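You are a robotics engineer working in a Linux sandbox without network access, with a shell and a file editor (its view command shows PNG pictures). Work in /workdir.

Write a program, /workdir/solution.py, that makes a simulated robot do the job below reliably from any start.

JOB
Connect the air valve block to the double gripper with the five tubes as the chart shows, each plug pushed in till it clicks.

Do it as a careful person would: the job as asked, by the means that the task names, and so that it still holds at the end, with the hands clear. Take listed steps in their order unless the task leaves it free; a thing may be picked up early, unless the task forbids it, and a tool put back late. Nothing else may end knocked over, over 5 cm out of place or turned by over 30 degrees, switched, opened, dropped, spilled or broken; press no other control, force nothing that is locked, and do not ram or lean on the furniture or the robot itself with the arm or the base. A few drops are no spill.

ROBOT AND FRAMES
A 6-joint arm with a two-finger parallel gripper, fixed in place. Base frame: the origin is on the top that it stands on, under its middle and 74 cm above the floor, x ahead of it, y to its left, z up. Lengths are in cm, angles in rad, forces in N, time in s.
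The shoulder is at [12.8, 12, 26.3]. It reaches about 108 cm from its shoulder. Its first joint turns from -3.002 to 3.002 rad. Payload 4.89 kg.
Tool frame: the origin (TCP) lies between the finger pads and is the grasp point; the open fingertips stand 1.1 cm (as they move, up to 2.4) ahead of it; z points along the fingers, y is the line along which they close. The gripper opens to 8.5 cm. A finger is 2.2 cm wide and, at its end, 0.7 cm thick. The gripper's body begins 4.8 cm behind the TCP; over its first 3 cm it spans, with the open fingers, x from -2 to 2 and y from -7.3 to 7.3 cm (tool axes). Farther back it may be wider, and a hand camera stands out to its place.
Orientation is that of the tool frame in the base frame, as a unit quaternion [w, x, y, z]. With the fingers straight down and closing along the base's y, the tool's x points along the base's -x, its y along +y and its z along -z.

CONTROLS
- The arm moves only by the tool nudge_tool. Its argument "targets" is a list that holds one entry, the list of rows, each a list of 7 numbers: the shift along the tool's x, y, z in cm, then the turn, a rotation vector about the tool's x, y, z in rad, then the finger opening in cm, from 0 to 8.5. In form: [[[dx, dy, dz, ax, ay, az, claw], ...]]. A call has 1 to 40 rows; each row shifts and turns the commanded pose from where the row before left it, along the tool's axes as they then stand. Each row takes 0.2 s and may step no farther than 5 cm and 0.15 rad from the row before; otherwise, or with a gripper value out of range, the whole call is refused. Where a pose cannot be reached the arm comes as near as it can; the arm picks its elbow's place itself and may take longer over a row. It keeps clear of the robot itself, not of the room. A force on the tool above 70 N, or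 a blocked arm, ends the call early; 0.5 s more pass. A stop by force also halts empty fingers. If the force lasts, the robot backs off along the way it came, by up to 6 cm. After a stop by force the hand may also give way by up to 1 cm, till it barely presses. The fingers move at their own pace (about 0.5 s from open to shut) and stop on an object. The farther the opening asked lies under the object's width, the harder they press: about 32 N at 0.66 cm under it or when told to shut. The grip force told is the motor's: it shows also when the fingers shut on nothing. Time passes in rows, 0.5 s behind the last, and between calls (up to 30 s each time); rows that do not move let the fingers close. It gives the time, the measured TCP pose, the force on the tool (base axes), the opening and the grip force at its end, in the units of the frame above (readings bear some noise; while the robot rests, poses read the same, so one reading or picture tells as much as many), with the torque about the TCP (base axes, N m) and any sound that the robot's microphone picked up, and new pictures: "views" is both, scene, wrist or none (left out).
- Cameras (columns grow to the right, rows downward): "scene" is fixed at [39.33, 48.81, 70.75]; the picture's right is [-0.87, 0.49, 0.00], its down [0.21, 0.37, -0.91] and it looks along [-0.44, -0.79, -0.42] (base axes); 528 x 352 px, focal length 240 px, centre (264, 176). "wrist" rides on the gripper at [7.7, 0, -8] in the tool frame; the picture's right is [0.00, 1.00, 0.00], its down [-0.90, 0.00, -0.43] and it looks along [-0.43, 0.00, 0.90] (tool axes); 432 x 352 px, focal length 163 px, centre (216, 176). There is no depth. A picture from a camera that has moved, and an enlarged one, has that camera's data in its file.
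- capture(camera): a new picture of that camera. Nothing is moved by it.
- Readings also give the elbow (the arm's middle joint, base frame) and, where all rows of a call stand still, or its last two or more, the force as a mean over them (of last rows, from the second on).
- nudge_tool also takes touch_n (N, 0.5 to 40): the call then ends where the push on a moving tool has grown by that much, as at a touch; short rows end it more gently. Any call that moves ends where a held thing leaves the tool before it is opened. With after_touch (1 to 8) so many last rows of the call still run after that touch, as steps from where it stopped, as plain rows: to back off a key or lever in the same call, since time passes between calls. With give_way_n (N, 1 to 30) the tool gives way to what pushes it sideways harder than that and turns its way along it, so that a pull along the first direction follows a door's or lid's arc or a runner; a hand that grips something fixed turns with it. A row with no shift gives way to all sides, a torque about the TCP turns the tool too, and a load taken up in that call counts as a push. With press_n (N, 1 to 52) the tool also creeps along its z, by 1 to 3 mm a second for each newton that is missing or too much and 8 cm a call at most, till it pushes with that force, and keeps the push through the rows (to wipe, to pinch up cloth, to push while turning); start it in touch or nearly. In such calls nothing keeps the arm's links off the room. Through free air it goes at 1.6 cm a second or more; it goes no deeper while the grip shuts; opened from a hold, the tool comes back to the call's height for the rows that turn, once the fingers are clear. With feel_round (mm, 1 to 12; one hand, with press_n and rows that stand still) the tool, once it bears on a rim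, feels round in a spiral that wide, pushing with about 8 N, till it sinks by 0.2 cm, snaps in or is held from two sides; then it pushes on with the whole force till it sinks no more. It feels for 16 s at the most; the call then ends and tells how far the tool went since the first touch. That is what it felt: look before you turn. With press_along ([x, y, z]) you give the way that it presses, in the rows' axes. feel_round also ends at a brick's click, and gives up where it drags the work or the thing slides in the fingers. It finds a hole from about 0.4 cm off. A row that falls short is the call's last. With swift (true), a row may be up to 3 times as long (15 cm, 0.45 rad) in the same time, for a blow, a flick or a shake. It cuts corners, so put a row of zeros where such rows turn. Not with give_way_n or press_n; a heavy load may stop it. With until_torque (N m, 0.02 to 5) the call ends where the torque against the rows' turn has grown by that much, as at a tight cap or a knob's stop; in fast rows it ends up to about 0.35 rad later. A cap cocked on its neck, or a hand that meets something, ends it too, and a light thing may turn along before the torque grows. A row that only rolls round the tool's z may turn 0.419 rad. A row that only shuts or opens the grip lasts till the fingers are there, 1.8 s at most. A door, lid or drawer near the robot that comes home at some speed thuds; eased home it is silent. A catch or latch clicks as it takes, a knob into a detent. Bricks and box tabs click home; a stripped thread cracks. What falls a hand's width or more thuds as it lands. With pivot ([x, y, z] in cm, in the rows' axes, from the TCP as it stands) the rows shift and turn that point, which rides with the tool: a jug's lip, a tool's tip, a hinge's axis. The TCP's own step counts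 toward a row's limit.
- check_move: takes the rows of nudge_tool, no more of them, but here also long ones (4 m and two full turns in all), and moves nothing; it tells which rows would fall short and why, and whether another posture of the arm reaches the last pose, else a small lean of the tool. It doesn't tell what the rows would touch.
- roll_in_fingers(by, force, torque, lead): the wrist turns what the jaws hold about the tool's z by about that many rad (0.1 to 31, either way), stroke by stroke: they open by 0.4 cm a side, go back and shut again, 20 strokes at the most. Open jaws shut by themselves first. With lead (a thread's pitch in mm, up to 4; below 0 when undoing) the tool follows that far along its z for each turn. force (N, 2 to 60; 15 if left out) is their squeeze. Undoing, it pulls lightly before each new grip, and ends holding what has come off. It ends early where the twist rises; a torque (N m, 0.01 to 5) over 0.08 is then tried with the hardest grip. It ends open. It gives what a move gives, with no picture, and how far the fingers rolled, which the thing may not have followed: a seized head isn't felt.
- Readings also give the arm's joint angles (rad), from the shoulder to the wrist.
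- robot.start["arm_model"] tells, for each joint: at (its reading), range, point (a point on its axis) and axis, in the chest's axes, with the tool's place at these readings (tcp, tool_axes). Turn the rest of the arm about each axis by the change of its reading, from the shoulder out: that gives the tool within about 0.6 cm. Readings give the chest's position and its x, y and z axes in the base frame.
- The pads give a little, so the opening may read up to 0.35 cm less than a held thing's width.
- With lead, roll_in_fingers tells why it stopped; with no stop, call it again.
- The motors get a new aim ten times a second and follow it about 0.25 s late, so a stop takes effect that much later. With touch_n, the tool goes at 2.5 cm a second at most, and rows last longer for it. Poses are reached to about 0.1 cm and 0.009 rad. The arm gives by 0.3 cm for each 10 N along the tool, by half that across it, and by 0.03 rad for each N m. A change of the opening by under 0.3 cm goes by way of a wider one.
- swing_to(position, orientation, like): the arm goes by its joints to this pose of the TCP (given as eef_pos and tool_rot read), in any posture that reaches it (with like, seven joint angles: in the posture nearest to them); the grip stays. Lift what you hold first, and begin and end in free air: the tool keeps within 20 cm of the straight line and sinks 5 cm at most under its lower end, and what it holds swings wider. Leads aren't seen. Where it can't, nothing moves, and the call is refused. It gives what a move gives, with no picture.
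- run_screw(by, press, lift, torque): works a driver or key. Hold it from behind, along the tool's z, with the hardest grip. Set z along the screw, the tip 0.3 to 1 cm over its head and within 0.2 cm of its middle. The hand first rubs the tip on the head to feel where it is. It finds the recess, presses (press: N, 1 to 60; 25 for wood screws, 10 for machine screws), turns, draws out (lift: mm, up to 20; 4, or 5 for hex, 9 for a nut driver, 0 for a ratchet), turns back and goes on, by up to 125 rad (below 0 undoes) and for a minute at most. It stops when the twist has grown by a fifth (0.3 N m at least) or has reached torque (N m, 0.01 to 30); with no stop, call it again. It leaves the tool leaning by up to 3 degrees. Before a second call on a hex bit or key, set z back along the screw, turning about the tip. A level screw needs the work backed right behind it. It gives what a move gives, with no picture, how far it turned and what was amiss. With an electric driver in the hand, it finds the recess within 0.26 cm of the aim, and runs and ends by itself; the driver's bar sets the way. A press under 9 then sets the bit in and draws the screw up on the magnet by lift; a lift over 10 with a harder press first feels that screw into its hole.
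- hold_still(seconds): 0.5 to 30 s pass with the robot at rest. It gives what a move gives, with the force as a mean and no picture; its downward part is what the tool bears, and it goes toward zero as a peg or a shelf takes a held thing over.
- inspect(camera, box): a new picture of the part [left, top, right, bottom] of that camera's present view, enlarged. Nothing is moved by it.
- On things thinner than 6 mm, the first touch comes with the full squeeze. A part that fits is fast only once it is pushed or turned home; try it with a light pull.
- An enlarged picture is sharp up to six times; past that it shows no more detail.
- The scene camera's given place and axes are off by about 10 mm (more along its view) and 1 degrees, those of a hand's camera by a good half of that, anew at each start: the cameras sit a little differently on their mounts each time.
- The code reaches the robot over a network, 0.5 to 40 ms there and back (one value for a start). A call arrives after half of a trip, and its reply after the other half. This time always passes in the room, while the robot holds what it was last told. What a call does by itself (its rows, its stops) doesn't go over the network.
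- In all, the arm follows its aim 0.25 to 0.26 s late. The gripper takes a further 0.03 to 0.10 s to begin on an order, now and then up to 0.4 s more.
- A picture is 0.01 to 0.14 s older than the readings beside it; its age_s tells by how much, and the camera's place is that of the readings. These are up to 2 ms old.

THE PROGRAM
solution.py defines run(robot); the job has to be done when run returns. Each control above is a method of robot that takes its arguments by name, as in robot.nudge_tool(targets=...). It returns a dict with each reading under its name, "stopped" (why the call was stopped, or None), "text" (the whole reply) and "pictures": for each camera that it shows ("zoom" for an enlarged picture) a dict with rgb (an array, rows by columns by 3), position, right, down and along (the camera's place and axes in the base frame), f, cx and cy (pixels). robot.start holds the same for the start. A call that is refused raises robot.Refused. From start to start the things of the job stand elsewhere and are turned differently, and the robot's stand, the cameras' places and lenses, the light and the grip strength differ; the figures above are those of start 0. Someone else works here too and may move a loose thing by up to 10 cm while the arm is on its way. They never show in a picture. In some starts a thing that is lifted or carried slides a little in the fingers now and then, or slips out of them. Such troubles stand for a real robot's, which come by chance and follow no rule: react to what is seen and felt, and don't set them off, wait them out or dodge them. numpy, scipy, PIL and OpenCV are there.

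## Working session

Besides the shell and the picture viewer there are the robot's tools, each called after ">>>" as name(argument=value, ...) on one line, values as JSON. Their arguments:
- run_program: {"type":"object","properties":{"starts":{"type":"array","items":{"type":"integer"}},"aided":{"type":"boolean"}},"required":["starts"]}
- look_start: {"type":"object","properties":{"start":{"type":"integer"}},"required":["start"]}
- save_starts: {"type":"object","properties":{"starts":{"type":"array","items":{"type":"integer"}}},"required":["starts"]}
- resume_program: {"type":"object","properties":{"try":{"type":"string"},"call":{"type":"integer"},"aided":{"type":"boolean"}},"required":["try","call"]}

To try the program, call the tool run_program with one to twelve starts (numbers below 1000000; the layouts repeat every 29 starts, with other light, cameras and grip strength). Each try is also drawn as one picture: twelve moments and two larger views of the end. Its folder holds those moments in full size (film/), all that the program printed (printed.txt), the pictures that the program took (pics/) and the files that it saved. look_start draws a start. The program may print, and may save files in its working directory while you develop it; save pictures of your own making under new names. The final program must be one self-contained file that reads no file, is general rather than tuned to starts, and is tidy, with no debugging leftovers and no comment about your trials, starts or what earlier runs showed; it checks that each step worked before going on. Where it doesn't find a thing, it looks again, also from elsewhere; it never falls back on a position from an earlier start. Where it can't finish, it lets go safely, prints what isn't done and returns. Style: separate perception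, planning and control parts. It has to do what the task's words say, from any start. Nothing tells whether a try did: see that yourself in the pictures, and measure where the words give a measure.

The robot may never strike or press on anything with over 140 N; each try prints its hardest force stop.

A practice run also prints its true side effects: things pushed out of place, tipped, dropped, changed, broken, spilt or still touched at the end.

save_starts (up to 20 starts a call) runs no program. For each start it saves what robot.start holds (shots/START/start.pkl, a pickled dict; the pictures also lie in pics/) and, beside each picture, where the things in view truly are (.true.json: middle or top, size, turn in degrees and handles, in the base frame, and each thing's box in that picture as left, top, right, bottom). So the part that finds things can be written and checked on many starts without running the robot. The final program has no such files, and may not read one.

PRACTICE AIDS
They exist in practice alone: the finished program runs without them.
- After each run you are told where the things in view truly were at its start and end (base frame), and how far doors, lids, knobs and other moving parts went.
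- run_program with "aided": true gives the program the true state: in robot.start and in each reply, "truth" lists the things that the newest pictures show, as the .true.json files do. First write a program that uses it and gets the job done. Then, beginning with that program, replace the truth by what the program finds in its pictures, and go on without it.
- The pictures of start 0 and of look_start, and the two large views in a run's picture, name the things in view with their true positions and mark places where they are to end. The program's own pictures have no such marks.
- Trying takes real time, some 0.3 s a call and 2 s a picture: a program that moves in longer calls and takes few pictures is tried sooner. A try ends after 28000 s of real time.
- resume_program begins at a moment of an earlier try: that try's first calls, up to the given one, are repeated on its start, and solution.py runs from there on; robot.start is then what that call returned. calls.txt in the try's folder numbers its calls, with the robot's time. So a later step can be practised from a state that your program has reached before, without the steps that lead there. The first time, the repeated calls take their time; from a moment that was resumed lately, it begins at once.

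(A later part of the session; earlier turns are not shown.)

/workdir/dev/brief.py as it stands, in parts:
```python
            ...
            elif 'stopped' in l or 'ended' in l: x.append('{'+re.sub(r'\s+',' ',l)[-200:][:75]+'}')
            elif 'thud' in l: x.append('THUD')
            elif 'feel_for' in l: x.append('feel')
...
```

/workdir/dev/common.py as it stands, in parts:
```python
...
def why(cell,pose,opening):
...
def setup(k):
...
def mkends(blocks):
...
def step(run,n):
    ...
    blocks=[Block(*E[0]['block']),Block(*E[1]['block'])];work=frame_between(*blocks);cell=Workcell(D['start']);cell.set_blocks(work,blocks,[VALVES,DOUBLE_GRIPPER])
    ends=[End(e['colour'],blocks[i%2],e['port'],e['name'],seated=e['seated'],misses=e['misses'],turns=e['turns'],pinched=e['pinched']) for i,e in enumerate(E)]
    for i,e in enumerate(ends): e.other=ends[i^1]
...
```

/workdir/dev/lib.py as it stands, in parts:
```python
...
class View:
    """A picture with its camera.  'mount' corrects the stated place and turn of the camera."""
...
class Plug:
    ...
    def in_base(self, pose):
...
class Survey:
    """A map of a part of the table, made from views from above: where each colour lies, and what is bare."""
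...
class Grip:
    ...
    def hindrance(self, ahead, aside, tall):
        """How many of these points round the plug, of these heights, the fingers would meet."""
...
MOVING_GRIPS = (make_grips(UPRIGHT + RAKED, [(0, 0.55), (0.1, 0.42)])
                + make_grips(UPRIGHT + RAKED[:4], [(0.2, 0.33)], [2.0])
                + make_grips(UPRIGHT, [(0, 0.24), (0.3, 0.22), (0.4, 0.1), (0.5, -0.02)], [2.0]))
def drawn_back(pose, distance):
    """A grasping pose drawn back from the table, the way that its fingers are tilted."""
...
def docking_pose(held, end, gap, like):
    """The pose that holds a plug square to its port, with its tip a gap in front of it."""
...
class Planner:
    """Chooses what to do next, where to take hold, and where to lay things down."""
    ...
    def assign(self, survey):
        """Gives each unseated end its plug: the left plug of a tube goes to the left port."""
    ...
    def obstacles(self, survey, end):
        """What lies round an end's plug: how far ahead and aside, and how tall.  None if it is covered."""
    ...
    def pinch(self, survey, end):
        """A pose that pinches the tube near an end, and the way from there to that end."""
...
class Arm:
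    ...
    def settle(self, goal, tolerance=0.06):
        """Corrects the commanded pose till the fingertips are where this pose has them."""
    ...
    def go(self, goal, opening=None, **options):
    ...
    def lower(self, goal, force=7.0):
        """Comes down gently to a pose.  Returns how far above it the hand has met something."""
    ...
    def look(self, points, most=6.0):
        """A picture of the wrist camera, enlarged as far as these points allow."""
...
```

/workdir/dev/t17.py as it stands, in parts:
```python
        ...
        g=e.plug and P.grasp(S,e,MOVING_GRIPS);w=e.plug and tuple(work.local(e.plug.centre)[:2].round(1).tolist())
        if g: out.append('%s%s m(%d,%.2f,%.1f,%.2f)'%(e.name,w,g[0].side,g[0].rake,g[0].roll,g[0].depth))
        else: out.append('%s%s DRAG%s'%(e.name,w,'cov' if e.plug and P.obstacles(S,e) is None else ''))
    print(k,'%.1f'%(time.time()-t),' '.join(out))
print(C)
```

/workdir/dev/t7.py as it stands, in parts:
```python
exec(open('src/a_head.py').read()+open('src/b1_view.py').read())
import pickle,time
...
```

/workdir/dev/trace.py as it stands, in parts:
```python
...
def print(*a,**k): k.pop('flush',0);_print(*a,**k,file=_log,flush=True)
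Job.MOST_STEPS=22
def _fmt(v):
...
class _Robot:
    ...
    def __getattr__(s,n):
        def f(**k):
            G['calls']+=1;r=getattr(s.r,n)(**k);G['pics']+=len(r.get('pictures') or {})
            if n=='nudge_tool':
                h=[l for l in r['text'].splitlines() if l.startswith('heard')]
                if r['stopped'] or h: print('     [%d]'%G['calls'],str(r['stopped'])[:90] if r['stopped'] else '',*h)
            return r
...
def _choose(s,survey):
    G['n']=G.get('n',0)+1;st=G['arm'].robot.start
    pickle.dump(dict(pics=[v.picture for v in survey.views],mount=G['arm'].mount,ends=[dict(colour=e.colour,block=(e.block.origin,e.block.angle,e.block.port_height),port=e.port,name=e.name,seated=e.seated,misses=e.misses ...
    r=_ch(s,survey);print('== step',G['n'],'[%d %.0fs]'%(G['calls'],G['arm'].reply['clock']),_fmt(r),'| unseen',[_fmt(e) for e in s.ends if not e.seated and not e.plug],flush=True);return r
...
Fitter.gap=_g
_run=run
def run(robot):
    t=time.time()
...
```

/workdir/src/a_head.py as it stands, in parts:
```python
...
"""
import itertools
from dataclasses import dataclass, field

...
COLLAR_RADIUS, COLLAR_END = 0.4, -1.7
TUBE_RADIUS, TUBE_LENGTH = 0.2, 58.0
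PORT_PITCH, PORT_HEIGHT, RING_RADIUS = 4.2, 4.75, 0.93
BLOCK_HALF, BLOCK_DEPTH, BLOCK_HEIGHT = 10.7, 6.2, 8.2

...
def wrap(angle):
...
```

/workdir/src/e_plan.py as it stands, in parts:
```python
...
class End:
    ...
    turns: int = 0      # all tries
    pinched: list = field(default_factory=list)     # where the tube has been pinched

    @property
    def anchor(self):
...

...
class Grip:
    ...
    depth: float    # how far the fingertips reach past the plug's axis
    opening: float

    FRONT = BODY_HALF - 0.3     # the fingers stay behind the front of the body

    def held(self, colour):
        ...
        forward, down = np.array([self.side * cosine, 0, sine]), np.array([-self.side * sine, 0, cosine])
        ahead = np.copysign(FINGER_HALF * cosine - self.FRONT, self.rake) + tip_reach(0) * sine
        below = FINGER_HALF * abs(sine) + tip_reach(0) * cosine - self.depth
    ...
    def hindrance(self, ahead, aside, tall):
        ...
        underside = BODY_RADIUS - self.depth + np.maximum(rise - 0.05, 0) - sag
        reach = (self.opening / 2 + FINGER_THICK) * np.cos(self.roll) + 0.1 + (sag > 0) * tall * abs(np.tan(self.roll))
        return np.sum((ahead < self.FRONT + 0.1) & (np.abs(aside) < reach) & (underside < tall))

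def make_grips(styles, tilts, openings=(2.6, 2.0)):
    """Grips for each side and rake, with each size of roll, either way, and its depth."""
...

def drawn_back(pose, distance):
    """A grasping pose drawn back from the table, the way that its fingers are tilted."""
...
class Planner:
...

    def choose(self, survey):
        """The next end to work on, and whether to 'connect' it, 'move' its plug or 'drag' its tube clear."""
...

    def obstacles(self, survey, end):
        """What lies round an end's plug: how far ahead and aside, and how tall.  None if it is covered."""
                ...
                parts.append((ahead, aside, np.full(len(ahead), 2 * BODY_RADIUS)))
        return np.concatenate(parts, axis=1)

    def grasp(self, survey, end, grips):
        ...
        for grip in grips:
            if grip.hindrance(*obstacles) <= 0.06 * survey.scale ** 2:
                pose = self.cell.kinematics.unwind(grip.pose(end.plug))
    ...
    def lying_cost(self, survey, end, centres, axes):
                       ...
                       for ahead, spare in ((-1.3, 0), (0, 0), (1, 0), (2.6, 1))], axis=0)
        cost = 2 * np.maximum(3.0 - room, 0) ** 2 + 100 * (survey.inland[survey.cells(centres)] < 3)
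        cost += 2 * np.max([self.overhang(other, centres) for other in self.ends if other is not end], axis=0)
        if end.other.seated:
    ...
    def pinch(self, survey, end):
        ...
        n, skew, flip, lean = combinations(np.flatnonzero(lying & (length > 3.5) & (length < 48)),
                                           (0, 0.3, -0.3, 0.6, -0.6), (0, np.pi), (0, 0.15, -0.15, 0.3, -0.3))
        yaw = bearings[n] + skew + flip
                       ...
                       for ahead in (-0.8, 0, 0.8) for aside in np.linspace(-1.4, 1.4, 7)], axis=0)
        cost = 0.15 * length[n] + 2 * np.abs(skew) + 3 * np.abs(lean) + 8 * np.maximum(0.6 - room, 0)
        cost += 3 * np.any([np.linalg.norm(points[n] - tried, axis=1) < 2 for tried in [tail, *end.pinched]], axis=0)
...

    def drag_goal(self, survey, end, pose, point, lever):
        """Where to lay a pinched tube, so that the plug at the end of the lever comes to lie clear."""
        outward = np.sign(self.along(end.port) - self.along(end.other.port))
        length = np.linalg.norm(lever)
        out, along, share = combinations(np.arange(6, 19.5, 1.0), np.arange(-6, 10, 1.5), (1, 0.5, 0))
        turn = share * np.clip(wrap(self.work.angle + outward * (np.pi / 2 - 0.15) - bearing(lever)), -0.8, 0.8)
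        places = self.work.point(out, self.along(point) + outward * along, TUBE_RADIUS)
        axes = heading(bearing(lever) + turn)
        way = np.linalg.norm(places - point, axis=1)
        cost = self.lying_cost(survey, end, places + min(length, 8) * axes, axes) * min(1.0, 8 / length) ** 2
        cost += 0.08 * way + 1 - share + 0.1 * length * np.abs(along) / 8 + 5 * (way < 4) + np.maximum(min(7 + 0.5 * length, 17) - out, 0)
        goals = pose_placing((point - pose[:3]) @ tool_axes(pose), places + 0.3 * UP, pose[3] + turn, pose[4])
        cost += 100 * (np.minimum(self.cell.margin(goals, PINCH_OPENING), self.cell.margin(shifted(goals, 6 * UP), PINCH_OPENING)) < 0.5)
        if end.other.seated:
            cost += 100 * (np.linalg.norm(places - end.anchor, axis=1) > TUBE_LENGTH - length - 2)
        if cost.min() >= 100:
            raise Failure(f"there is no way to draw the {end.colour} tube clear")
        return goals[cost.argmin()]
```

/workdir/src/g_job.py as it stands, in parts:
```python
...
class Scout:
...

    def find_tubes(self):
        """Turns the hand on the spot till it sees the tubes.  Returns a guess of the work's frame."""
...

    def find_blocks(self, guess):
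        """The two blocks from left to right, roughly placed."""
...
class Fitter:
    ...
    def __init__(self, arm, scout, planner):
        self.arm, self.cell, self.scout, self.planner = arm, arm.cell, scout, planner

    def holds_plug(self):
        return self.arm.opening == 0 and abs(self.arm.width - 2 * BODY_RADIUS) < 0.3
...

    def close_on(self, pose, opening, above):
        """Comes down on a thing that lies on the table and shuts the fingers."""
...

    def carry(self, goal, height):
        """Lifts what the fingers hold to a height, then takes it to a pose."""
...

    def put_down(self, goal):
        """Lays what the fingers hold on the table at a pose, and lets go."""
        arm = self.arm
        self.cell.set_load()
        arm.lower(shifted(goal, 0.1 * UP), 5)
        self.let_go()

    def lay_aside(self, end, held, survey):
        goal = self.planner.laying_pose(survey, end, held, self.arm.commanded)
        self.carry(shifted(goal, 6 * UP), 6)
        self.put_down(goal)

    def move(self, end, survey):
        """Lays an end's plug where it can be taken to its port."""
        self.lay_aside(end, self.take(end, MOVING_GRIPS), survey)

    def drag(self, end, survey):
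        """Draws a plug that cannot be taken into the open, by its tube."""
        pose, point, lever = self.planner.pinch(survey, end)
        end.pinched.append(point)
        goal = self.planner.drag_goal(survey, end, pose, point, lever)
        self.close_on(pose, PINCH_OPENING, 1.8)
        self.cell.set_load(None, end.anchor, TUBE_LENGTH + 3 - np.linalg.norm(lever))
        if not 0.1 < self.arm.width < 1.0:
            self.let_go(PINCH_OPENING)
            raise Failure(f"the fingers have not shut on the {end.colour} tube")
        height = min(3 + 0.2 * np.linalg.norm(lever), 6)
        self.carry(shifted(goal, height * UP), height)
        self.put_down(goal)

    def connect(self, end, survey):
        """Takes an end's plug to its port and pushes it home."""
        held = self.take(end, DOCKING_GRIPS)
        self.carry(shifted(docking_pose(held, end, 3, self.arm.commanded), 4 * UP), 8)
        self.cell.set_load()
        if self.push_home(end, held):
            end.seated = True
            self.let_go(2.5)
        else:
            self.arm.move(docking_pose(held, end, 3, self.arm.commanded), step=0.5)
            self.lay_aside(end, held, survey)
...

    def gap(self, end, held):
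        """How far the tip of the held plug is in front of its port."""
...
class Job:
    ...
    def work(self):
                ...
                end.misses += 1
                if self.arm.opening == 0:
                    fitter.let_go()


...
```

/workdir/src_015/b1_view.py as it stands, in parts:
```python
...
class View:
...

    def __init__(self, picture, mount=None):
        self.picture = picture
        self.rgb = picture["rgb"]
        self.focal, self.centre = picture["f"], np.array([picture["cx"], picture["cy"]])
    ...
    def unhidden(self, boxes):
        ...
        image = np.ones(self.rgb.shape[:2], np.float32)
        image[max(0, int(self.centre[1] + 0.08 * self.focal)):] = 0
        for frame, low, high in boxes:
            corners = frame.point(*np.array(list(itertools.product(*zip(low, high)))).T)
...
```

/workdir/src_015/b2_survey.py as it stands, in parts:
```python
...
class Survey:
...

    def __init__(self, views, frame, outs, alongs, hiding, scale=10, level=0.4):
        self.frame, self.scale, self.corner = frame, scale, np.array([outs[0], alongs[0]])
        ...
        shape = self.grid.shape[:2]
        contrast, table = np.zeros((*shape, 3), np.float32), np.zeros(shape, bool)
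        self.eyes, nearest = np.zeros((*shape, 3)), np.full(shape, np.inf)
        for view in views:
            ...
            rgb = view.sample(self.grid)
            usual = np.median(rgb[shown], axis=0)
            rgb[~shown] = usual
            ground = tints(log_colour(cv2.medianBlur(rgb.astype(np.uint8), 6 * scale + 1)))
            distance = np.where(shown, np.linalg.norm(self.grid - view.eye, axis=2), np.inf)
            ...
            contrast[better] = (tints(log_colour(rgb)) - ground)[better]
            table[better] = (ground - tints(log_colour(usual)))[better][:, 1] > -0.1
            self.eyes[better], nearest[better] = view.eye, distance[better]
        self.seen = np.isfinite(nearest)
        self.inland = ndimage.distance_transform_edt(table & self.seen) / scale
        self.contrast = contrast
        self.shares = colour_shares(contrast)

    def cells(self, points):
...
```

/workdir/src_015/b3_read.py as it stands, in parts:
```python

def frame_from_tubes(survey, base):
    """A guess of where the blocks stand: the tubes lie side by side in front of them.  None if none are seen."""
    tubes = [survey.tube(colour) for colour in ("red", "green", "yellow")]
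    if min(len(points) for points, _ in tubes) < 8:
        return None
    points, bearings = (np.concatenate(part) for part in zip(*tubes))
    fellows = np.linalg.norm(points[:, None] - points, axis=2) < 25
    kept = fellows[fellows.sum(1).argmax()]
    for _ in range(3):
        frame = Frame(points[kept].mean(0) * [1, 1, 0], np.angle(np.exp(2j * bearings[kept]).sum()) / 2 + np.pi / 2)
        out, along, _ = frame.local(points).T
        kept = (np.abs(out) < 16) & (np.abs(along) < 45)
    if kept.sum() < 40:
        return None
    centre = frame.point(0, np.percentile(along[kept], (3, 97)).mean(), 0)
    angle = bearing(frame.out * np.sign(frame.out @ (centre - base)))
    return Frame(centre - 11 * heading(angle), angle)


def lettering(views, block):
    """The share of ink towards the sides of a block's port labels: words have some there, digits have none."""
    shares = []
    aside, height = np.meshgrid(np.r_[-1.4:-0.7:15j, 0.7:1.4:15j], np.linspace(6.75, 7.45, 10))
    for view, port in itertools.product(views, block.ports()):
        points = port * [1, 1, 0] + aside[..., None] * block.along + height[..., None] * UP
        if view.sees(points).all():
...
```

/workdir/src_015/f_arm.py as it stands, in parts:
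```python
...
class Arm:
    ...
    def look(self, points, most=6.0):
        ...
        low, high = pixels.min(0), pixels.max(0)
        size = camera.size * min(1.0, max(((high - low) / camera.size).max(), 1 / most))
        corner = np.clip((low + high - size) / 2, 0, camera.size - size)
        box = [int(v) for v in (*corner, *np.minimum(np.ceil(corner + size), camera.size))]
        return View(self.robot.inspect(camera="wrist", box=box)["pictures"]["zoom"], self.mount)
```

```bash
cd /workdir && cat > dev/t26.py <<'E'
from common import *
for k,name in ((0,'yellow0'),(15,'black1'),(14,'black1'),(6,'green1'),(18,'yellow0'),(13,'yellow0'),(13,'blue1'),(7,'green1')):
    D,blocks,work,cell=setup(k)
    S=Survey([View(p,D['mount']) for p in D['top']],work,(-6,27),(-52,52),cell.hiding)
    ends=mkends(blocks);P=Planner(cell,work,ends);P.assign(S);e=[e for e in ends if e.name==name][0];ob=P.obstacles(S,e)
    print(k,name,work.local(e.plug.centre),wrap(bearing(e.plug.axis)-work.angle).round(2));R=[]
    for g in MOVING_GRIPS:
        pose=cell.kinematics.unwind(g.pose(e.plug));ps=np.array([drawn_back(pose,d) for d in (0,2,4.5,7)]);m=cell.margin(ps,g.opening);R.append((m.min(),g,ps[m.argmin()],g.hindrance(*ob)))
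    R.sort(key=lambda r:-r[0])
    for m,g,p,h in R[:2]: print('   ',tuple(vars(g).values()),'hind',h,why(cell,p,g.opening)[:75])
E
cd dev; python3 t26.py
```

```text
0 yellow0 [  1.72 -23.52   0.67] -1.75
    (-1, 0.0, -0.5, -0.02, 2.0) hind 59 margin 0.24 hand 0.24@[-0.73 -1.37  2.03  0.37] link 5.30@16 slack 0.61 q [
    (1, 0.0, 0.5, -0.02, 2.0) hind 59 margin 0.24 hand 0.24@[0.73 1.37 2.03 0.37] link 5.30@16 slack 0.47 q [-1.2
15 black1 [ 3.18 23.97  0.67] 1.57
    (-1, 0.0, 0.5, -0.02, 2.0) hind 0 margin 0.00 hand 1.81@[0.73 1.37 2.03 0.37] link 0.00@16 slack 0.44 q [-0.7
    (1, 0.0, -0.5, -0.02, 2.0) hind 0 margin 0.00 hand 1.81@[-0.73 -1.37  2.03  0.37] link 0.00@16 slack 0.44 q [
14 black1 [ 2.88 22.03  0.67] 1.57
    (-1, 0.0, 0.5, -0.02, 2.0) hind 110 margin 0.97 hand 1.51@[0.73 1.37 2.03 0.37] link 0.97@16 slack 0.35 q [-0.6
    (1, 0.0, -0.5, -0.02, 2.0) hind 110 margin 0.97 hand 1.51@[-0.73 -1.37  2.03  0.37] link 0.97@16 slack 0.35 q [
6 green1 [ 2.37 19.31  0.67] 1.4
    (-1, 0.0, 0.5, -0.02, 2.0) hind 0 margin -0.22 hand 0.85@[0.73 1.37 2.03 0.37] link -0.22@16 slack 0.60 q [-0
    (1, 0.0, -0.5, -0.02, 2.0) hind 0 margin -0.22 hand 0.85@[-0.73 -1.37  2.03  0.37] link -0.22@16 slack 0.60 q
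18 yellow0 [  2.98 -17.77   0.67] -1.4
    (-1, 0.0, -0.5, -0.02, 2.0) hind 29 margin 1.45 hand 1.45@[ 0.73 -1.37  2.03  0.37] link 3.72@16 slack 0.58 q [
    (1, 0.0, 0.5, -0.02, 2.0) hind 29 margin 1.18 hand 1.45@[-0.73  1.37  2.03  0.37] link 3.72@16 slack 0.06 q [
13 yellow0 [  2.77 -15.52   0.67] -1.57
    (-1, 0.0, -0.5, -0.02, 2.0) hind 89 margin 1.39 hand 1.39@[-0.73 -1.37  2.03  0.37] link 4.59@16 slack 0.59 q [
    (1, 0.0, 0.5, -0.02, 2.0) hind 89 margin 1.39 hand 1.39@[0.73 1.37 2.03 0.37] link 4.59@16 slack 0.25 q [-0.4
13 blue1 [ 2.97 18.31  0.67] 1.4
    (-1, 0.0, 0.5, -0.02, 2.0) hind 0 margin -0.03 hand 1.43@[0.73 1.37 2.03 0.37] link -0.03@16 slack 0.28 q [-0
    (1, 0.0, -0.5, -0.02, 2.0) hind 0 margin -0.03 hand 1.43@[-0.73 -1.37  2.03  0.37] link -0.03@16 slack 0.28 q
7 green1 [ 7.24 27.98  0.67] 1.75
    (1, 0.0, -0.5, -0.02, 2.0) hind 32 margin 3.28 hand 5.76@[ 0.73 -1.37  2.03  0.37] link 3.28@16 slack 0.39 q [
    (-1, 0.0, 0.5, -0.02, 2.0) hind 32 margin 3.28 hand 5.76@[-0.73  1.37  2.03  0.37] link 3.28@16 slack 0.39 q [
```

```bash
cd /workdir && python3 - <<'E'
def sub(f,a,b):
    s=open(f).read();assert s.count(a)==1,(f,a,s.count(a));open(f,'w').write(s.replace(a,b))
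def between(f,a,b,new):
    s=open(f).read();i=s.index(a);j=s.index(b,i) if b else len(s);open(f,'w').write(s[:i]+new+s[j:])
f='src/e_plan.py'
sub(f,'''    opening: float

    FRONT = BODY_HALF - 0.3     # the fingers stay behind the front of the body
''','''    front: float    # how far the fingers reach past the middle of the body, the way that they point
    opening: float
''')
s=open(f).read().replace('self.FRONT','self.front');open(f,'w').write(s)
sub(f,'* np.cos(self.roll) + 0.1 + (sag > 0)','* np.cos(self.roll) + 0.03 + (sag > 0)')
sub(f,'''        return np.sum((ahead < self.front + 0.1) & (np.abs(aside) < reach) & (underside < tall))
''','''        pinched = (np.abs(aside) < reach - 0.2) | (tall > 2 * TUBE_RADIUS) | (self.opening >= 2.0)
        return np.sum((ahead < self.front + 0.1) & (np.abs(aside) < reach) & (underside < tall) & pinched)
''')
between(f,'def make_grips','def drawn_back','''def make_grips(styles, tilts, front, openings):
    """Grips for each side and rake, with each size of roll, either way, and its depth."""
    return [Grip(side, rake, roll, depth, front, opening) for size, depth in tilts for roll in sorted({size, -size})
            for opening in openings for side, rake in styles]


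def both_sides(*rakes):
    return [(side, rake) for rake in rakes for side in (-1, 1)]


DOCKING_GRIPS = make_grips([(-1, 0.25), (1, 0.62), (1, 0.72), (-1, 0.45)], [(0, 0.55), (0.1, 0.4)], BODY_HALF - 0.3, (2.6, 2.0))
MOVING_GRIPS = (make_grips(both_sides(0, 0.25, -0.25, 0.5, -0.5), [(0, 0.55), (0.1, 0.42)], 1.35, (2.6, 2.0, 1.7))
                + make_grips(both_sides(0, 0.2, -0.2), [(0.2, 0.33), (0, 0.24), (0.3, 0.22), (0.4, 0.1), (0.5, -0.02)], 1.35, (2.0, 1.7)))


''')
sub(f,'''    pinched: list = field(default_factory=list)     # where the tube has been pinched
''','''    pinched: list = field(default_factory=list)     # where the tube has been pinched
    failed: list = field(default_factory=list)      # grips that have failed since the plug was last moved
''')
between(f,'    def choose(','    def obstacles(','''    def next_step(self, survey, end):
        """Whether to 'connect' an end, to 'move' its plug first, or to 'drag' it clear by its tube."""
        if end.plug and end.misses < 2 and self.grasp(survey, end, DOCKING_GRIPS):
            return "connect"
        if end.plug and end.misses % 4 < 3 and self.grasp(survey, end, MOVING_GRIPS):
            return "move"
        return "drag"

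    def crowds(self, survey, end, other):
        """Whether an end's tube lies close to another end's plug, not far from its own."""
        near = np.linalg.norm(survey.places([end.colour]) - other.plug.centre, axis=1) < 2.8
        return end.colour != other.colour and near.sum() > 0.3 * survey.scale ** 2 and np.linalg.norm(end.plug.centre - other.plug.centre) < 22

    def may_fall(self, survey, end):
        """Whether an end's tube is loose at both ends and reaches the table's edge."""
        points = survey.tube(end.colour)[0]
        at_edge = (self.work.local(points)[:, 0] > 15) & (survey.inland[survey.cells(points)] < 1.0)
        return not end.other.seated and at_edge.sum() >= 3

    def choose(self, survey):
        """The next end to work on, and the step to take.

        Plugs that lie in front of the ports come first, since the connected tubes will arch over them."""
        steps = {end: self.next_step(survey, end) for end in self.ends if not end.seated}
        lying = [end for end in steps if end.plug]
        stuck = [end for end in lying if steps[end] == "drag"]
        all_tied = all(end.other.seated for end in steps)
        options = []
        for end, step in steps.items():
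            cost = 3.0 * end.misses + 0.7 * end.turns
            if end.plug is None:
                options.append((cost + 25, end, step))
                continue
            offside = abs(self.along(end.plug.centre))
            in_the_way = end.turns < 2 and any(self.crowds(survey, end, other) for other in stuck)
            urgent = offside < 28 or in_the_way
            cost += 0.02 * offside + 10 * (not urgent)
            if step == "connect":
                covers = sum(self.overhang(end, other.plug.centre) for other in lying if other is not end)
                closes_early = end.other.seated and not all_tied
                options.append((cost + 1 + 6 * covers + 1.5 * closes_early - 12 * self.may_fall(survey, end), end, step))
                if in_the_way or (urgent and end.turns == 0):
                    options.append((cost + (2 if in_the_way else 6), end, "move"))
            else:
                options.append((cost + 2 * (not urgent) + 3 * (step == "drag"), end, step))
        return min(options, key=lambda option: option[0])[1:]

''')
sub(f,'''            if grip.hindrance(*obstacles) <= 0.06 * survey.scale ** 2:''','''            if (grip.side, grip.rake, grip.roll) not in end.failed and grip.hindrance(*obstacles) <= 0.06 * survey.scale ** 2:''')
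sub(f,'''        return np.concatenate(parts, axis=1)
''','''        obstacles = np.concatenate(parts, axis=1)
        return obstacles[:, np.hypot(*obstacles[:2]) < 6]
''')
sub(f,'''        cost = 2 * np.maximum(3.0 - room, 0) ** 2 + 100 * (survey.inland[survey.cells(centres)] < 3)
''','''        cost = 2 * np.maximum(3.0 - room, 0) ** 2 + 100 * (survey.inland[survey.cells(centres)] < 3.5)
        cost += 0.6 * np.maximum(np.abs(self.work.local(centres)[:, 0] - 12) - 4.5, 0)
''')
sub(f,'''        cost = 0.15 * length[n] + 2 * np.abs(skew)''','''        cost = 0.15 * length[n] + 2 * (length[n] > STIFF_LENGTH) + 2 * np.abs(skew)''')
sub(f,"(0, 0.15, -0.15, 0.3, -0.3))","(0, 0.15, -0.15, 0.3, -0.3, 0.45, -0.45))")
between(f,'    def drag_goal(',None,'''    def drag_goal(self, survey, end, pose, point, lever):
        """Where to lay a pinched tube, so that the plug at the end of the lever comes to lie clear."""
        length = np.linalg.norm(lever)
        if end.plug and length <= STIFF_LENGTH:
            axis = heading(pose[3]) * np.sign(heading(pose[3]) @ lever)
            held = Plug(end.colour, point + length * axis + (BODY_RADIUS - TUBE_RADIUS) * UP, axis).in_tool(pose)
            return self.laying_pose(survey, end, held, pose)

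        # From farther off, the plug is towed straight towards the fingers.
        places = self.work.point(*combinations(np.arange(6, 15.5, 1.0), self.along(point) + np.arange(-21, 22, 1.5)), TUBE_RADIUS)
        back = point + lever - places
        apart = np.linalg.norm(back, axis=1)
        axes = back / apart[:, None]
        plugs = places + length * axes
        cost = 0.3 * self.lying_cost(survey, end, plugs, axes) + np.maximum(7 - self.work.local(plugs)[:, 0], 0)
        cost += 0.1 * np.linalg.norm(places - point, axis=1) + 2 * np.maximum(length + (6 if end.plug else 12) - apart, 0)
        turn = np.clip(wrap(bearing(axes) - bearing(lever)), -0.4, 0.4)
        goals = pose_placing((point - pose[:3]) @ tool_axes(pose), places + 0.3 * UP, pose[3] + turn, pose[4])
        cost += 100 * (np.minimum(self.cell.margin(goals, PINCH_OPENING), self.cell.margin(shifted(goals, 6 * UP), PINCH_OPENING)) < 0.5)
        if end.other.seated:
            cost += 100 * (np.linalg.norm(places - end.anchor, axis=1) > TUBE_LENGTH - length - 2)
        if cost.min() >= 100:
            raise Failure(f"there is no way to draw the {end.colour} tube clear")
        return goals[cost.argmin()]
''')
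sub('src/a_head.py','''TUBE_RADIUS, TUBE_LENGTH = 0.2, 58.0
''','''TUBE_RADIUS, TUBE_LENGTH = 0.2, 58.0
STIFF_LENGTH = 9.0      # so short a piece of tube carries its plug along as if it were rigid
''')

# survey: table by its warm colour, optional gain
f='src/b2_survey.py'
sub(f,'scale=10, level=0.4):','scale=10, level=0.4, gain=1.0):')
sub(f,'''        contrast, table = np.zeros((*shape, 3), np.float32), np.zeros(shape, bool)
''','''        contrast, warmth = np.zeros((*shape, 3), np.float32), np.zeros(shape)
''')
sub(f,'''            usual = np.median(rgb[shown], axis=0)
            rgb[~shown] = usual
''','''            rgb[~shown] = np.median(rgb[shown], axis=0)
''')
sub(f,'''            table[better] = (ground - tints(log_colour(usual)))[better][:, 1] > -0.1
''','''            warmth[better] = ground[better][:, 1]
''')
sub(f,'''        self.inland = ndimage.distance_transform_edt(table & self.seen) / scale
        self.contrast = contrast
        self.shares = colour_shares(contrast)
''','''        if not self.seen.any():
            raise Failure("the table is not in view")
        table = self.seen & (warmth > np.percentile(warmth[self.seen], 95) - 0.15)
        self.inland = ndimage.distance_transform_edt(table) / scale
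        self.contrast = gain * contrast
        self.shares = colour_shares(self.contrast)
''')
sub('src/b1_view.py','''    def __init__(self, picture, mount=None):
        self.picture = picture
''','''    def __init__(self, picture, mount=None, on_hand=True):
        self.picture, self.on_hand = picture, on_hand
''')
sub('src/b1_view.py','''        image[max(0, int(self.centre[1] + 0.08 * self.focal)):] = 0
''','''        if self.on_hand:
            image[max(0, int(self.centre[1] + 0.08 * self.focal)):] = 0
''')
between('src/b3_read.py','def frame_from_tubes','def lettering','''def frame_from_tubes(survey, base):
    """A guess of where the blocks stand: the tubes lie side by side in front of them.  None if they are not seen."""
    tubes = [survey.tube(colour) for colour in ("red", "green", "yellow")]
    points, bearings = (np.concatenate(part) for part in zip(*tubes))
    colours = np.repeat(np.arange(3), [len(tube[0]) for tube in tubes])
    on_table = survey.inland[survey.cells(points)] > 1.5
    if on_table.sum() < 50:
        return None
    fellows = (np.linalg.norm(points[:, None] - points, axis=2) < 25) & on_table
    kept = fellows[fellows.sum(1).argmax()]
    for _ in range(3):
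        frame = Frame(points[kept].mean(0) * [1, 1, 0], np.angle(np.exp(2j * bearings[kept]).sum()) / 2 + np.pi / 2)
        out, along, _ = frame.local(points).T
        kept = on_table & (np.abs(out) < 16) & (np.abs(along) < 45) & (np.abs(np.cos(bearings - frame.angle)) < 0.7)
        if kept.sum() < 50:
            return None
    span = np.percentile(along[kept], (3, 97))
    if span[1] - span[0] < 35 or np.sum(np.bincount(colours[kept]) >= 15) < 2:
        return None
    centre = frame.point(0, span.mean(), 0)
    angle = bearing(frame.out * np.sign(frame.out @ (centre - base)))
    return Frame(centre - 11 * heading(angle), angle)


''')
sub('src/f_arm.py','''        size = camera.size * min(1.0, max(((high - low) / camera.size).max(), 1 / most))
        corner = np.clip((low + high - size) / 2, 0, camera.size - size)
        box = [int(v) for v in (*corner, *np.minimum(np.ceil(corner + size), camera.size))]
        return View(self.robot.inspect(camera="wrist", box=box)["pictures"]["zoom"], self.mount)
''','''        size = camera.size * min(1.0, max(((high - low) / camera.size).max(), 1 / most))
        corner = np.clip((low + high - size) / 2, 0, camera.size - size)
        return self.enlarge("wrist", (*corner, *np.minimum(np.ceil(corner + size), camera.size)))

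    def enlarge(self, camera, box):
        picture = self.robot.inspect(camera=camera, box=[int(edge) for edge in box])["pictures"]["zoom"]
        return View(picture, self.mount) if camera == "wrist" else View(picture, on_hand=False)

    def tiles(self, camera, rows):
        """Enlarged, overlapping pictures of the left and right half of these rows (0: upper, 1: lower) of a camera's view."""
        size = np.array(self.robot.start["pictures"][camera]["rgb"].shape[1::-1])
        corners = 0.45 * np.array(list(itertools.product((0, 1), rows)))
        return [self.enlarge(camera, (*corner * size, *(corner + 0.55) * size)) for corner in corners]
''')
between('src/g_job.py','    def find_tubes','    def find_blocks','''    def wide_views(self):
        """Yields views of the surroundings: the scene camera's, then more and more of the hand's as it turns on the spot."""
        arm, views = self.arm, []
        yield arm.tiles("scene", (0, 1))
        above = shifted(arm.commanded * [1, 1, 1, 1, 0, 0], max(44 - arm.position[2], 0) * UP)
        for turn in np.pi / 3 * np.array([0, 1, 2, -1, -2, 3]):
            if arm.travel(self.cell.kinematics.unwind(above + [0, 0, 0, turn, 0, 0])):
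                views += arm.tiles("wrist", (0,))
                yield views

    def find_tubes(self):
        """Finds the tubes and looks at them from above.  Returns a guess of the work's frame."""
        base = self.cell.kinematics.base
        self.cell.set_unexplored()
        for views in self.wide_views():
            guess = frame_from_tubes(Survey(views, self.cell.stand, (-110, 110), (-110, 110), [], scale=5, gain=2.0), base)
            if guess:
                views = filter(None, [self.look_from_above(guess, 11, along, 48, (22, 28)) for along in (18, -18)])
                guess = frame_from_tubes(Survey(views, guess, (-25, 45), (-60, 60), [], scale=6, gain=1.5), base)
            if guess:
                return guess
        raise Failure("the tubes are not found")

''')
E
sh dev/mk.sh; cd dev; sed -i "s/g\[0\].depth))/g[0].opening))/; s/        if g: out.append/        if g and abs(g[0].roll)<.15 and g[0].opening>1.9: C['move']+=1\n        elif g: out.append/; s/' '.join(out))/' '.join(out),'->',P.choose(S)[0].name,P.choose(S)[1])/" t17.py; python3 t17.py
```

```text
0 6.0 yellow0(1.7, -23.5) DRAG -> green1 move
1 5.5 blue1(12.6, 26.2) DRAG green0(3.2, -23.3) m(-1,0.00,-0.3,2.00) black1(10.7, 27.6) DRAG -> green0 move
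2 4.2 yellow0(7.2, -20.0) m(-1,0.00,0.0,1.70) -> yellow0 move
3 7.0 yellow1(2.3, 47.8) m(1,-0.20,-0.3,2.00) black1(-0.2, 32.7) m(1,0.20,-0.4,2.00) -> green1 move
4 3.7  -> yellow0 connect
5 5.0 green0(2.7, -24.2) m(-1,0.00,-0.4,2.00) black1(2.6, 27.7) m(1,0.00,-0.2,2.00) -> green0 move
6 5.5 green1(2.4, 19.3) m(1,0.20,-0.5,2.00) -> green1 move
7 5.3 green1(7.2, 28.0) m(1,-0.20,-0.5,2.00) yellow0(2.9, -22.5) m(-1,0.20,-0.3,1.70) -> yellow0 move
8 6.0 yellow0(3.4, -21.0) m(-1,0.00,-0.3,2.00) black1(3.0, 21.7) m(1,0.20,-0.4,1.70) -> yellow0 move
9 5.5  -> blue1 move
10 3.5  -> black0 move
11 4.2 red0(15.9, -23.2) m(-1,0.20,-0.4,2.00) -> green1 move
12 4.3 black1(3.0, 31.2) m(1,0.20,-0.3,2.00) -> yellow0 connect
13 8.3 blue1(3.0, 18.3) m(1,0.20,-0.4,2.00) yellow0(2.8, -15.5) DRAG yellow1(1.4, 45.1) m(1,0.00,-0.5,2.00) -> blue1 move
14 3.9 black1(2.9, 22.0) DRAG -> red0 connect
15 4.8 black1(3.2, 24.0) m(1,0.20,-0.3,2.00) -> green1 move
16 3.5 blue1(1.0, 17.0) DRAGcov yellow0(7.7, -19.8) m(-1,-0.25,-0.1,1.70) -> yellow0 move
17 6.7 green1(4.1, 20.7) m(1,0.20,-0.2,2.00) yellow0(0.9, -18.6) DRAG -> green1 move
18 5.5 blue1(2.5, 15.3) DRAGcov green1(10.7, 24.0) m(1,0.20,-0.2,2.00) yellow0(3.0, -17.8) DRAG black1(-0.9, 34.2) m(1,0.20,-0.2,2.00) -> green1 move
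19 6.8 yellow0(1.3, -20.8) DRAG -> black1 move
Counter({(-1, 0.25, 0): 62, 'move': 39, (1, 0.62, 0): 32, (1, 0.62, 0.1): 20, (-1, 0.25, 0.1): 14, (-1, 0.45, 0.1): 2, (1, 0.72, 0): 1})
```

```bash
cd /workdir && python3 - <<'E'
def sub(f,a,b):
    s=open(f).read();assert s.count(a)==1,(f,a,s.count(a));open(f,'w').write(s.replace(a,b))
def between(f,a,b,new):
    s=open(f).read();i=s.index(a);j=s.index(b,i) if b else len(s);open(f,'w').write(s[:i]+new+s[j:])
f='src/g_job.py'
sub(f,'''        self.arm, self.cell, self.scout, self.planner = arm, arm.cell, scout, planner
''','''        self.arm, self.cell, self.scout, self.planner = arm, arm.cell, scout, planner
        self.taken_at = None
''')
between(f,'    def close_on(','    def carry(','''    def close_on(self, pose, opening):
        """Comes down on a thing that lies on the table and shuts the fingers."""
        arm, above = self.arm, 1.8
        arm.go(drawn_back(pose, 7), opening)
        if arm.lower(drawn_back(pose, above)) < 0.5:
            arm.settle(drawn_back(pose, above))
            free = arm.force[2]
            if arm.lower(drawn_back(arm.commanded, -above)) < 0.3:
                if arm.force[2] - free < 2:
                    arm.settle(pose)
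                arm.grip(0)
                self.taken_at = pose
                return
        arm.move(drawn_back(arm.commanded, 6), step=1.5)
        raise Failure("the fingers have met something on the way down")

    def take(self, end, *kinds):
        """Takes an end's plug with a grip of the first kind that is free.  Returns the grip and the plug in the tool frame."""
        around = self.scout.look_closely(end)
        choice = next(filter(None, (self.planner.grasp(around, end, grips) for grips in kinds)), None)
        if choice is None:
            raise Failure(f"the {end.colour} plug does not lie free")
        grip, pose = choice
        end.failed.append((grip.side, grip.rake, grip.roll))
        self.close_on(pose, grip.opening)
        if not self.holds_plug():
            self.let_go(grip.opening)
            raise Failure(f"the fingers have not shut on the {end.colour} plug")
        held = grip.held(end.colour)
        self.cell.set_load(held, end.anchor, TUBE_LENGTH + 3)
        return grip, held

''')
between(f,'    def put_down(','    def gap(','''    def put_down(self, goal):
        """Lays what the fingers hold on the table at a pose, and lets go."""
        self.cell.set_load()
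        self.arm.lower(shifted(goal, 0.1 * UP), 5)
        self.let_go()

    def recover(self):
        """Empties the hand after a failed step: what it still holds goes back to where it was taken."""
        arm = self.arm
        self.cell.set_load()
        if arm.opening == 0 and arm.width > 0.1:
            with contextlib.suppress(Failure):
                arm.go(drawn_back(self.taken_at, 4), touch_n=14)
                self.put_down(self.taken_at)
        if arm.opening == 0:
            self.let_go()

    def lay_aside(self, end, held, survey):
        goal = self.planner.laying_pose(survey, end, held, self.arm.commanded)
        self.carry(shifted(goal, 6 * UP), 6)
        self.put_down(goal)
        end.failed.clear()

    def move(self, end, survey):
        """Lays an end's plug where it can be taken to its port."""
        self.lay_aside(end, self.take(end, MOVING_GRIPS)[1], survey)

    def drag(self, end, survey):
        """Draws a plug that cannot be taken into the open, by its tube."""
        pose, point, lever = self.planner.pinch(survey, end)
        end.pinched.append(point)
        goal = self.planner.drag_goal(survey, end, pose, point, lever)
        self.close_on(pose, PINCH_OPENING)
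        self.cell.set_load(None, end.anchor, TUBE_LENGTH + 3 - np.linalg.norm(lever))
        if not 0.1 < self.arm.width < 1.0:
            self.let_go(PINCH_OPENING)
            raise Failure(f"the fingers have not shut on the {end.colour} tube")
        self.carry(shifted(goal, 5 * UP), 5)
        self.put_down(goal)
        end.failed.clear()

    def connect(self, end, survey):
        """Takes an end's plug to its port and pushes it home; if it does not lie well for that, lays it anew."""
        arm = self.arm
        grip, held = self.take(end, DOCKING_GRIPS, MOVING_GRIPS)
        if grip not in DOCKING_GRIPS:
            return self.lay_aside(end, held, survey)
        self.carry(shifted(docking_pose(held, end, 3, arm.commanded), 4 * UP), 8)
        self.cell.set_load()
        if not self.push_home(end, held):
            arm.move(docking_pose(held, end, 3, arm.commanded), step=0.5, touch_n=25)
            if not self.holds_plug():
                raise Failure(f"the {end.colour} plug has left the fingers")
            if self.gap(end, held) > -0.5:
                self.lay_aside(end, held, survey)
                raise Failure(f"the plug has not clicked into {end.name}")
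        end.seated = True
        self.let_go(2.5)

''')
sub(f,'''                if self.arm.opening == 0:
                    fitter.let_go()
''','''                fitter.recover()
''')
sub('src/a_head.py','import itertools\n','import contextlib\nimport itertools\n')
f='dev/trace.py'
sub(f,'MOST_STEPS=22','MOST_STEPS=30')
sub(f,"pinched=e.pinched)","pinched=e.pinched,failed=e.failed)")
sub(f,"if r['stopped'] or h: print(","if 'out of reach' in r['text']: print('   OUT',[l[:200] for l in r['text'].splitlines() if 'out of reach' in l])\n                if r['stopped'] or h: print(")
sub(f,"_run=run\n",'''_ph=Fitter.push_home
def _push(s,end,held):
    arm=s.arm;arm.move(docking_pose(held,end,2.5,arm.commanded),step=0.8,rest=2,touch_n=8);p=held.in_base(arm.pose)
    G['last_reply']=None;v=arm.look(p.centre+3.2*np.array(list(itertools.product((-1,1),repeat=3)))*.8)
    T=[t for t in (G['last_reply'].get('truth') or []) if t['name']==end.colour+' tube plug'];t=min(T,key=lambda t:np.linalg.norm(t['centre']-p.centre)) if T else None
    d=t and (np.array(t['centre'])-p.centre-.45*p.axis)@np.column_stack([p.axis,p.across,UP])
    print('   inhand',d,t and t['tilt'],'w %.2f'%arm.width,arm.force@G['work'].axes)
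    pickle.dump(dict(pic=v.picture,mount=arm.mount,held=vars(held),pose=arm.pose,truth=t,d=d),open('h%02d.pkl'%G['n'],'wb'))
    return _ph(s,end,held)
Fitter.push_home=_push
_run=run
''')
sub(f,"r=getattr(s.r,n)(**k);","r=getattr(s.r,n)(**k);G['last_reply']=r;")
sub('dev/common.py',"pinched=e['pinched'])","pinched=e['pinched'],failed=e.get('failed',[]))")
sub('dev/brief.py',"            elif 'thud' in l:","            elif 'inhand' in l and '[' in l:\n                d=[float(v) for v in l.split('[')[1].split(']')[0].split()]\n                if max(map(abs,d))>.2: x.append('SLID'+l.split('inhand')[1].split('w ')[0])\n            elif '   grasp' in l and 'G(' in l and (' 0.0 0.55 2.6' not in l): x.append(re.search(r'G\\(.*\\)',l).group(0))\n            elif 'thud' in l:")
E
sh dev/mk.sh dev/trace.py; cat > dev/t26.py <<'E'
from common import *
for run,n in (('015_start1',5),('015_start1',7),('015_start0',1),('015_start16',1),('015_start7',1),('015_start18',1)):
    D,V,S,P=step(run,n);P.assign(S);W=P.work;t=time.time()
    e,m=P.choose(S);print(run,n,e.colour,e.name,m,'%.1f'%(time.time()-t),'inland',[(S.inland[S.cells(W.point(o,a,0))]).round(1) for o,a in ((10,0),(20,0),(22,-30),(20,30),(10,45),(10,-45),(25,0))],[e.colour for e in P.ends[::2] if P.may_fall(S,e)])
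    for e in P.ends:
        if not e.seated and P.next_step(S,e)=='drag':
            try: a,p,l=P.pinch(S,e);b=P.drag_goal(S,e,a,p,l);print('    ',e.colour,e.plug and W.local(e.plug.centre)[:2],'pinch',W.local(p)[:2],'L %.1f'%np.linalg.norm(l),'lean',a[4],'to',W.local(b[:3])[:2],'turn %.2f'%(b[3]-a[3]))
            except Failure as f: print('    ',e.colour,f)
E
cd dev; python3 t26.py
```

```text
015_start1 5 green port 3 of the valve block connect 3.8 inland [np.float64(9.7), np.float64(2.2), np.float64(0.3), np.float64(2.2), np.float64(9.1), np.float64(9.8), np.float64(0.5)] ['green']
015_start1 7 red port 2 of the valve block connect 3.4 inland [np.float64(9.7), np.float64(2.1), np.float64(0.3), np.float64(2.2), np.float64(8.9), np.float64(9.6), np.float64(0.0)] []
     green the green tube is not seen
     green the green tube is not seen
     black [ 2.37 10.7 ] pinch [ 10.08 -14.49] L 26.3 lean 0.0 to [ 15.   -24.99] turn 0.04
015_start0 1 black port 4 of the gripper move 5.0 inland [np.float64(9.5), np.float64(1.7), np.float64(0.0), np.float64(1.5), np.float64(9.2), np.float64(9.0), np.float64(0.1)] []
     yellow [  1.59 -23.53] pinch [  3.13 -16.63] L 7.1 lean -0.45 to [ 11.01 -20.25] turn 0.50
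015_start16 1 yellow port 4 of the valve block move 6.0 inland [np.float64(9.6), np.float64(2.3), np.float64(0.3), np.float64(2.4), np.float64(9.1), np.float64(9.0), np.float64(0.0)] []
     blue [ 1.09 16.71] pinch [0.22 0.44] L 16.3 lean -0.15 to [ 14.83 -18.9 ] turn 0.40
015_start7 1 yellow port 4 of the valve block move 5.2 inland [np.float64(9.6), np.float64(5.2), np.float64(0.0), np.float64(5.0), np.float64(9.1), np.float64(11.5), np.float64(0.2)] []
015_start18 1 green port 5 of the gripper move 5.0 inland [np.float64(9.6), np.float64(4.9), np.float64(0.0), np.float64(5.0), np.float64(9.0), np.float64(12.1), np.float64(0.0)] []
     blue [ 2.57 15.22] pinch [4.79 7.56] L 8.0 lean 0.0 to [20.   22.04] turn -0.07
     yellow [  2.87 -17.82] pinch [4.66 2.46] L 20.4 lean 0.3 to [12.98 15.92] turn -0.20
```

>>> run_program(starts=[0,1,32,5,35,37,12,13,43,16,46,48], aided=true)

```text
start 0: the simulator could not run this start; take another

start 1: the simulator could not run this start; take another

start 32: the simulator could not run this start; take another

start 5: the simulator could not run this start; take another

start 35: the simulator could not run this start; take another

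start 37: the simulator could not run this start; take another

start 12: the simulator could not run this start; take another

start 13: the simulator could not run this start; take another

start 43: the simulator could not run this start; take another

start 16: the simulator could not run this start; take another

start 46: the simulator could not run this start; take another

start 48: the simulator could not run this start; take another
```

```bash
cd /workdir; ls runs | tail -5; ls -la solution.py; python3 -m py_compile solution.py && echo compiles; df -h /workdir /tmp | cat; du -sh runs; free -g | head -2
```

```text
017_start37
017_start43
017_start46
017_start48
017_start5
-rw-r--r-- 1 agent agent 83012 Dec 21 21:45 solution.py
compiles
Filesystem      Size  Used Avail Use% Mounted on
/dev/vda        252G  2.8G   79G   4% /
/dev/vda        252G  2.8G   79G   4% /
1.3G	runs
               total        used        free      shared  buff/cache   available
Mem:               3           0           3           0           0           3
```

>>> run_program(starts=[1], aided=true)

```text
start 1: the program ran to its end; ended at 1193 s after 609 calls; force stops 0; side effects: none; picture: runs/018_start1/film.png
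truly, at the start (base frame, cm): blue air tube middle [42.0, -52.3, 0.4]; blue tube plug middle [42.4, -83.0, 0.7], turned 178.0 degrees; blue tube plug middle [36.9, -22.4, 0.7], turned 25.0 degrees; red air tube middle [40.8, -44.6, 0.3]; red tube plug middle [39.3, -75.1, 0.7], turned 174.0 degrees; red tube plug middle [43.8, -14.1, 0.7], turned 2.0 degrees; green air tube middle [33.4, -43.3, 0.3]; green tube plug middle [27.7, -72.8, 0.7], turned 0.0 degrees; green tube plug middle [39.3, -13.7, 0.7], turned 175.0 degrees; yellow air tube middle [32.4, -37.1, 0.3]; yellow tube plug middle [28.9, -67.3, 0.7], turned 162.0 degrees; yellow tube plug middle [34.8, -6.6, 0.7], turned -2.0 degrees; black air tube middle [35.0, -50.7, 0.4]; black tube plug middle [30.9, -80.6, 0.7], turned -6.0 degrees; black tube plug middle [35.1, -21.0, 0.7], turned -170.0 degrees; air line chart middle [-0.9, -73.9, 13.3], turned 93.0 degrees
truly, at the end (base frame, cm): blue air tube middle [38.6, -53.3, 2.1]; blue tube plug middle [25.3, -72.4, 4.8], turned 93.0 degrees; red air tube middle [38.9, -51.4, 2.0]; red tube plug middle [25.4, -68.2, 4.8], turned -104.0 degrees; green air tube middle [37.6, -43.5, 1.8]; green tube plug middle [25.3, -64.0, 4.8], turned 93.0 degrees; yellow air tube middle [39.5, -46.2, 2.1]; yellow tube plug middle [25.4, -59.8, 4.8], turned -102.0 degrees; black air tube middle [38.2, -44.5, 1.9]; black tube plug middle [25.3, -55.6, 4.8], turned 92.0 degrees; black tube plug middle [25.4, -29.8, 4.8], turned 86.0 degrees
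END seated 10 steps 25 calls 609 pics 123 clock 1193.5 real 1051
```

```bash
cd /workdir && ls runs/017_start0 | head; python3 dev/brief.py 018_start1; grep -h "inhand" runs/018_start1/trace.txt; head -4 runs/018_start1/trace.txt
```

```text
pics
printed.txt
s01.pkl
s02.pkl
s03.pkl
solution.py
trace.txt
##### 018_start1
1 [32] green0 @[ 3.17 -23.33] -1.57 move G(-1 0.00 -0.3 0.22 2.0) to[10, -27]
2 [50] green1 @[14.77 33.04] 1.40 move to[15, 39]
3 [71] blue1 @[12.39 26.25] 1.75 move G(1 0.20 -0.5 -0.02 2.0) !the fingers have not shut on the blue plug.
4 [86] yellow0 @[ 4.56 -18.12] -1.92 connect G(-1 0.25 -0.1 0.40 2.6)
5 [116] green0 @[ 10.6 -20. ] -1.75 connect
6 [149] red0 @[ 14.67 -25.76] -1.57 connect
7 [182] yellow1 @[10.21 40.72] 1.40 move !the fingers have met something on the way down.
8 [195] black1 @[10.46 27.73] 1.75 drag at[11, 24] to[14, 28] to[14, 28] !the fingers have met something on the way down.
9 [206] blue1 @[12.09 26.34] 1.75 move G(1 -0.20 -0.5 -0.02 2.0) { [213] stopped in row 6: the force on the tool changed by as much as was as} !the fingers have met something on the way down.
10 [220] yellow1 @[10.21 40.87] 1.40 move to[10, 34]
11 [239] black1 @[10.75 27.63] 1.92 drag at[13, 21] to[11, 21] to[11, 21] { [244] stopped in row 6: the force on the tool changed by as much as was as} { [248] stopped in row 14: the force on the tool changed by as much as was a}
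12 [256] black1 @[ 9.42 27.19] 2.09 move G(-1 0.00 -0.2 0.33 2.0) { [261] stopped in row 5: the force on the tool changed by as much as was as} !the fingers have met something on the way down.
13 [268] black1 @[ 9.41 27.24] 2.09 move G(1 0.00 0.2 0.33 2.0) { [275] stopped in row 5: the force on the tool changed by as much as was as} !the fingers have met something on the way down.
14 [282] blue1 @[11.99 26.3 ] 1.92 move G(1 -0.20 -0.2 0.33 2.0) { [290] stopped in row 5: the force on the tool changed by as much as was as} !the fingers have met something on the way down.
15 [297] black1 @[ 9.41 27.34] 2.09 move G(-1 0.20 -0.2 0.33 2.0) { [303] stopped in row 5: the force on the tool changed by as much as was as} !the fingers have met something on the way down.
16 [310] black0 @[ 6.54 -31.26] -1.75 connect
17 [346] blue0 @[ 17.74 -33.49] -1.57 connect
18 [382] red1 @[19.13 33.48] 1.40 connect
19 [415] yellow1 @[10.01 34.77] 1.57 move to[12, 37]
20 [437] yellow1 @[12.39 37.75] 2.09 connect
21 [468] blue1 @[12.59 25.75] 1.92 drag at[14, 23] to[18, 22] to[18, 22]
22 [487] blue1 @[18.04 25.45] 1.57 connect
23 [521] green1 @[15.76 38.89] 1.57 connect G(1 0.62 -0.1 0.40 2.6)
24 [555] black1 @[ 8.62 30.11] 1.92 drag at[10, 27] to[12, 28] to[12, 28]
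25 [574] black1 @[ 9.81 31.7 ] 2.09 connect
   inhand [-0.01  0.02 -0.03] 90 w 1.37 [-0.29  0.04 -0.35]
   inhand [-0.01 -0.02 -0.  ] 90 w 1.33 [-0.06 -0.34  0.13]
   inhand [-0.04 -0.03  0.  ] 90 w 1.37 [-0.18  0.1   0.07]
   inhand [-0.02 -0.04 -0.01] 90 w 1.37 [ 0.1  -0.03  0.02]
   inhand [0.05 0.07 0.03] 90 w 1.37 [ 0.09 -0.33 -0.19]
   inhand [0.02 0.06 0.02] 90 w 1.34 [ 0.37  0.16 -0.04]
   inhand [-0.03 -0.04 -0.02] 89 w 1.34 [-0.29  0.28  0.01]
   inhand [-0.04  0.02  0.11] 90 w 1.32 [-0.07 -0.15 -0.09]
   inhand [ 0.05  0.02 -0.02] 90 w 1.30 [-0.26  0.41  0.14]
   inhand [-0.   -0.03  0.02] 90 w 1.36 [ 0.05  0.21 -0.05]
[8 11s] find_tubes  -> [ 24.55 -41.4 ] -0.120 
[21 47s] measure_blocks  -> [ 24.56 -63.97] 0.001 [ 24.54 -33.98] 0.002 
[26 68s] read_chart  ->   
== step 1 [32 77s] green0 @[  3.17 -23.33] -1.57 move | unseen []
```

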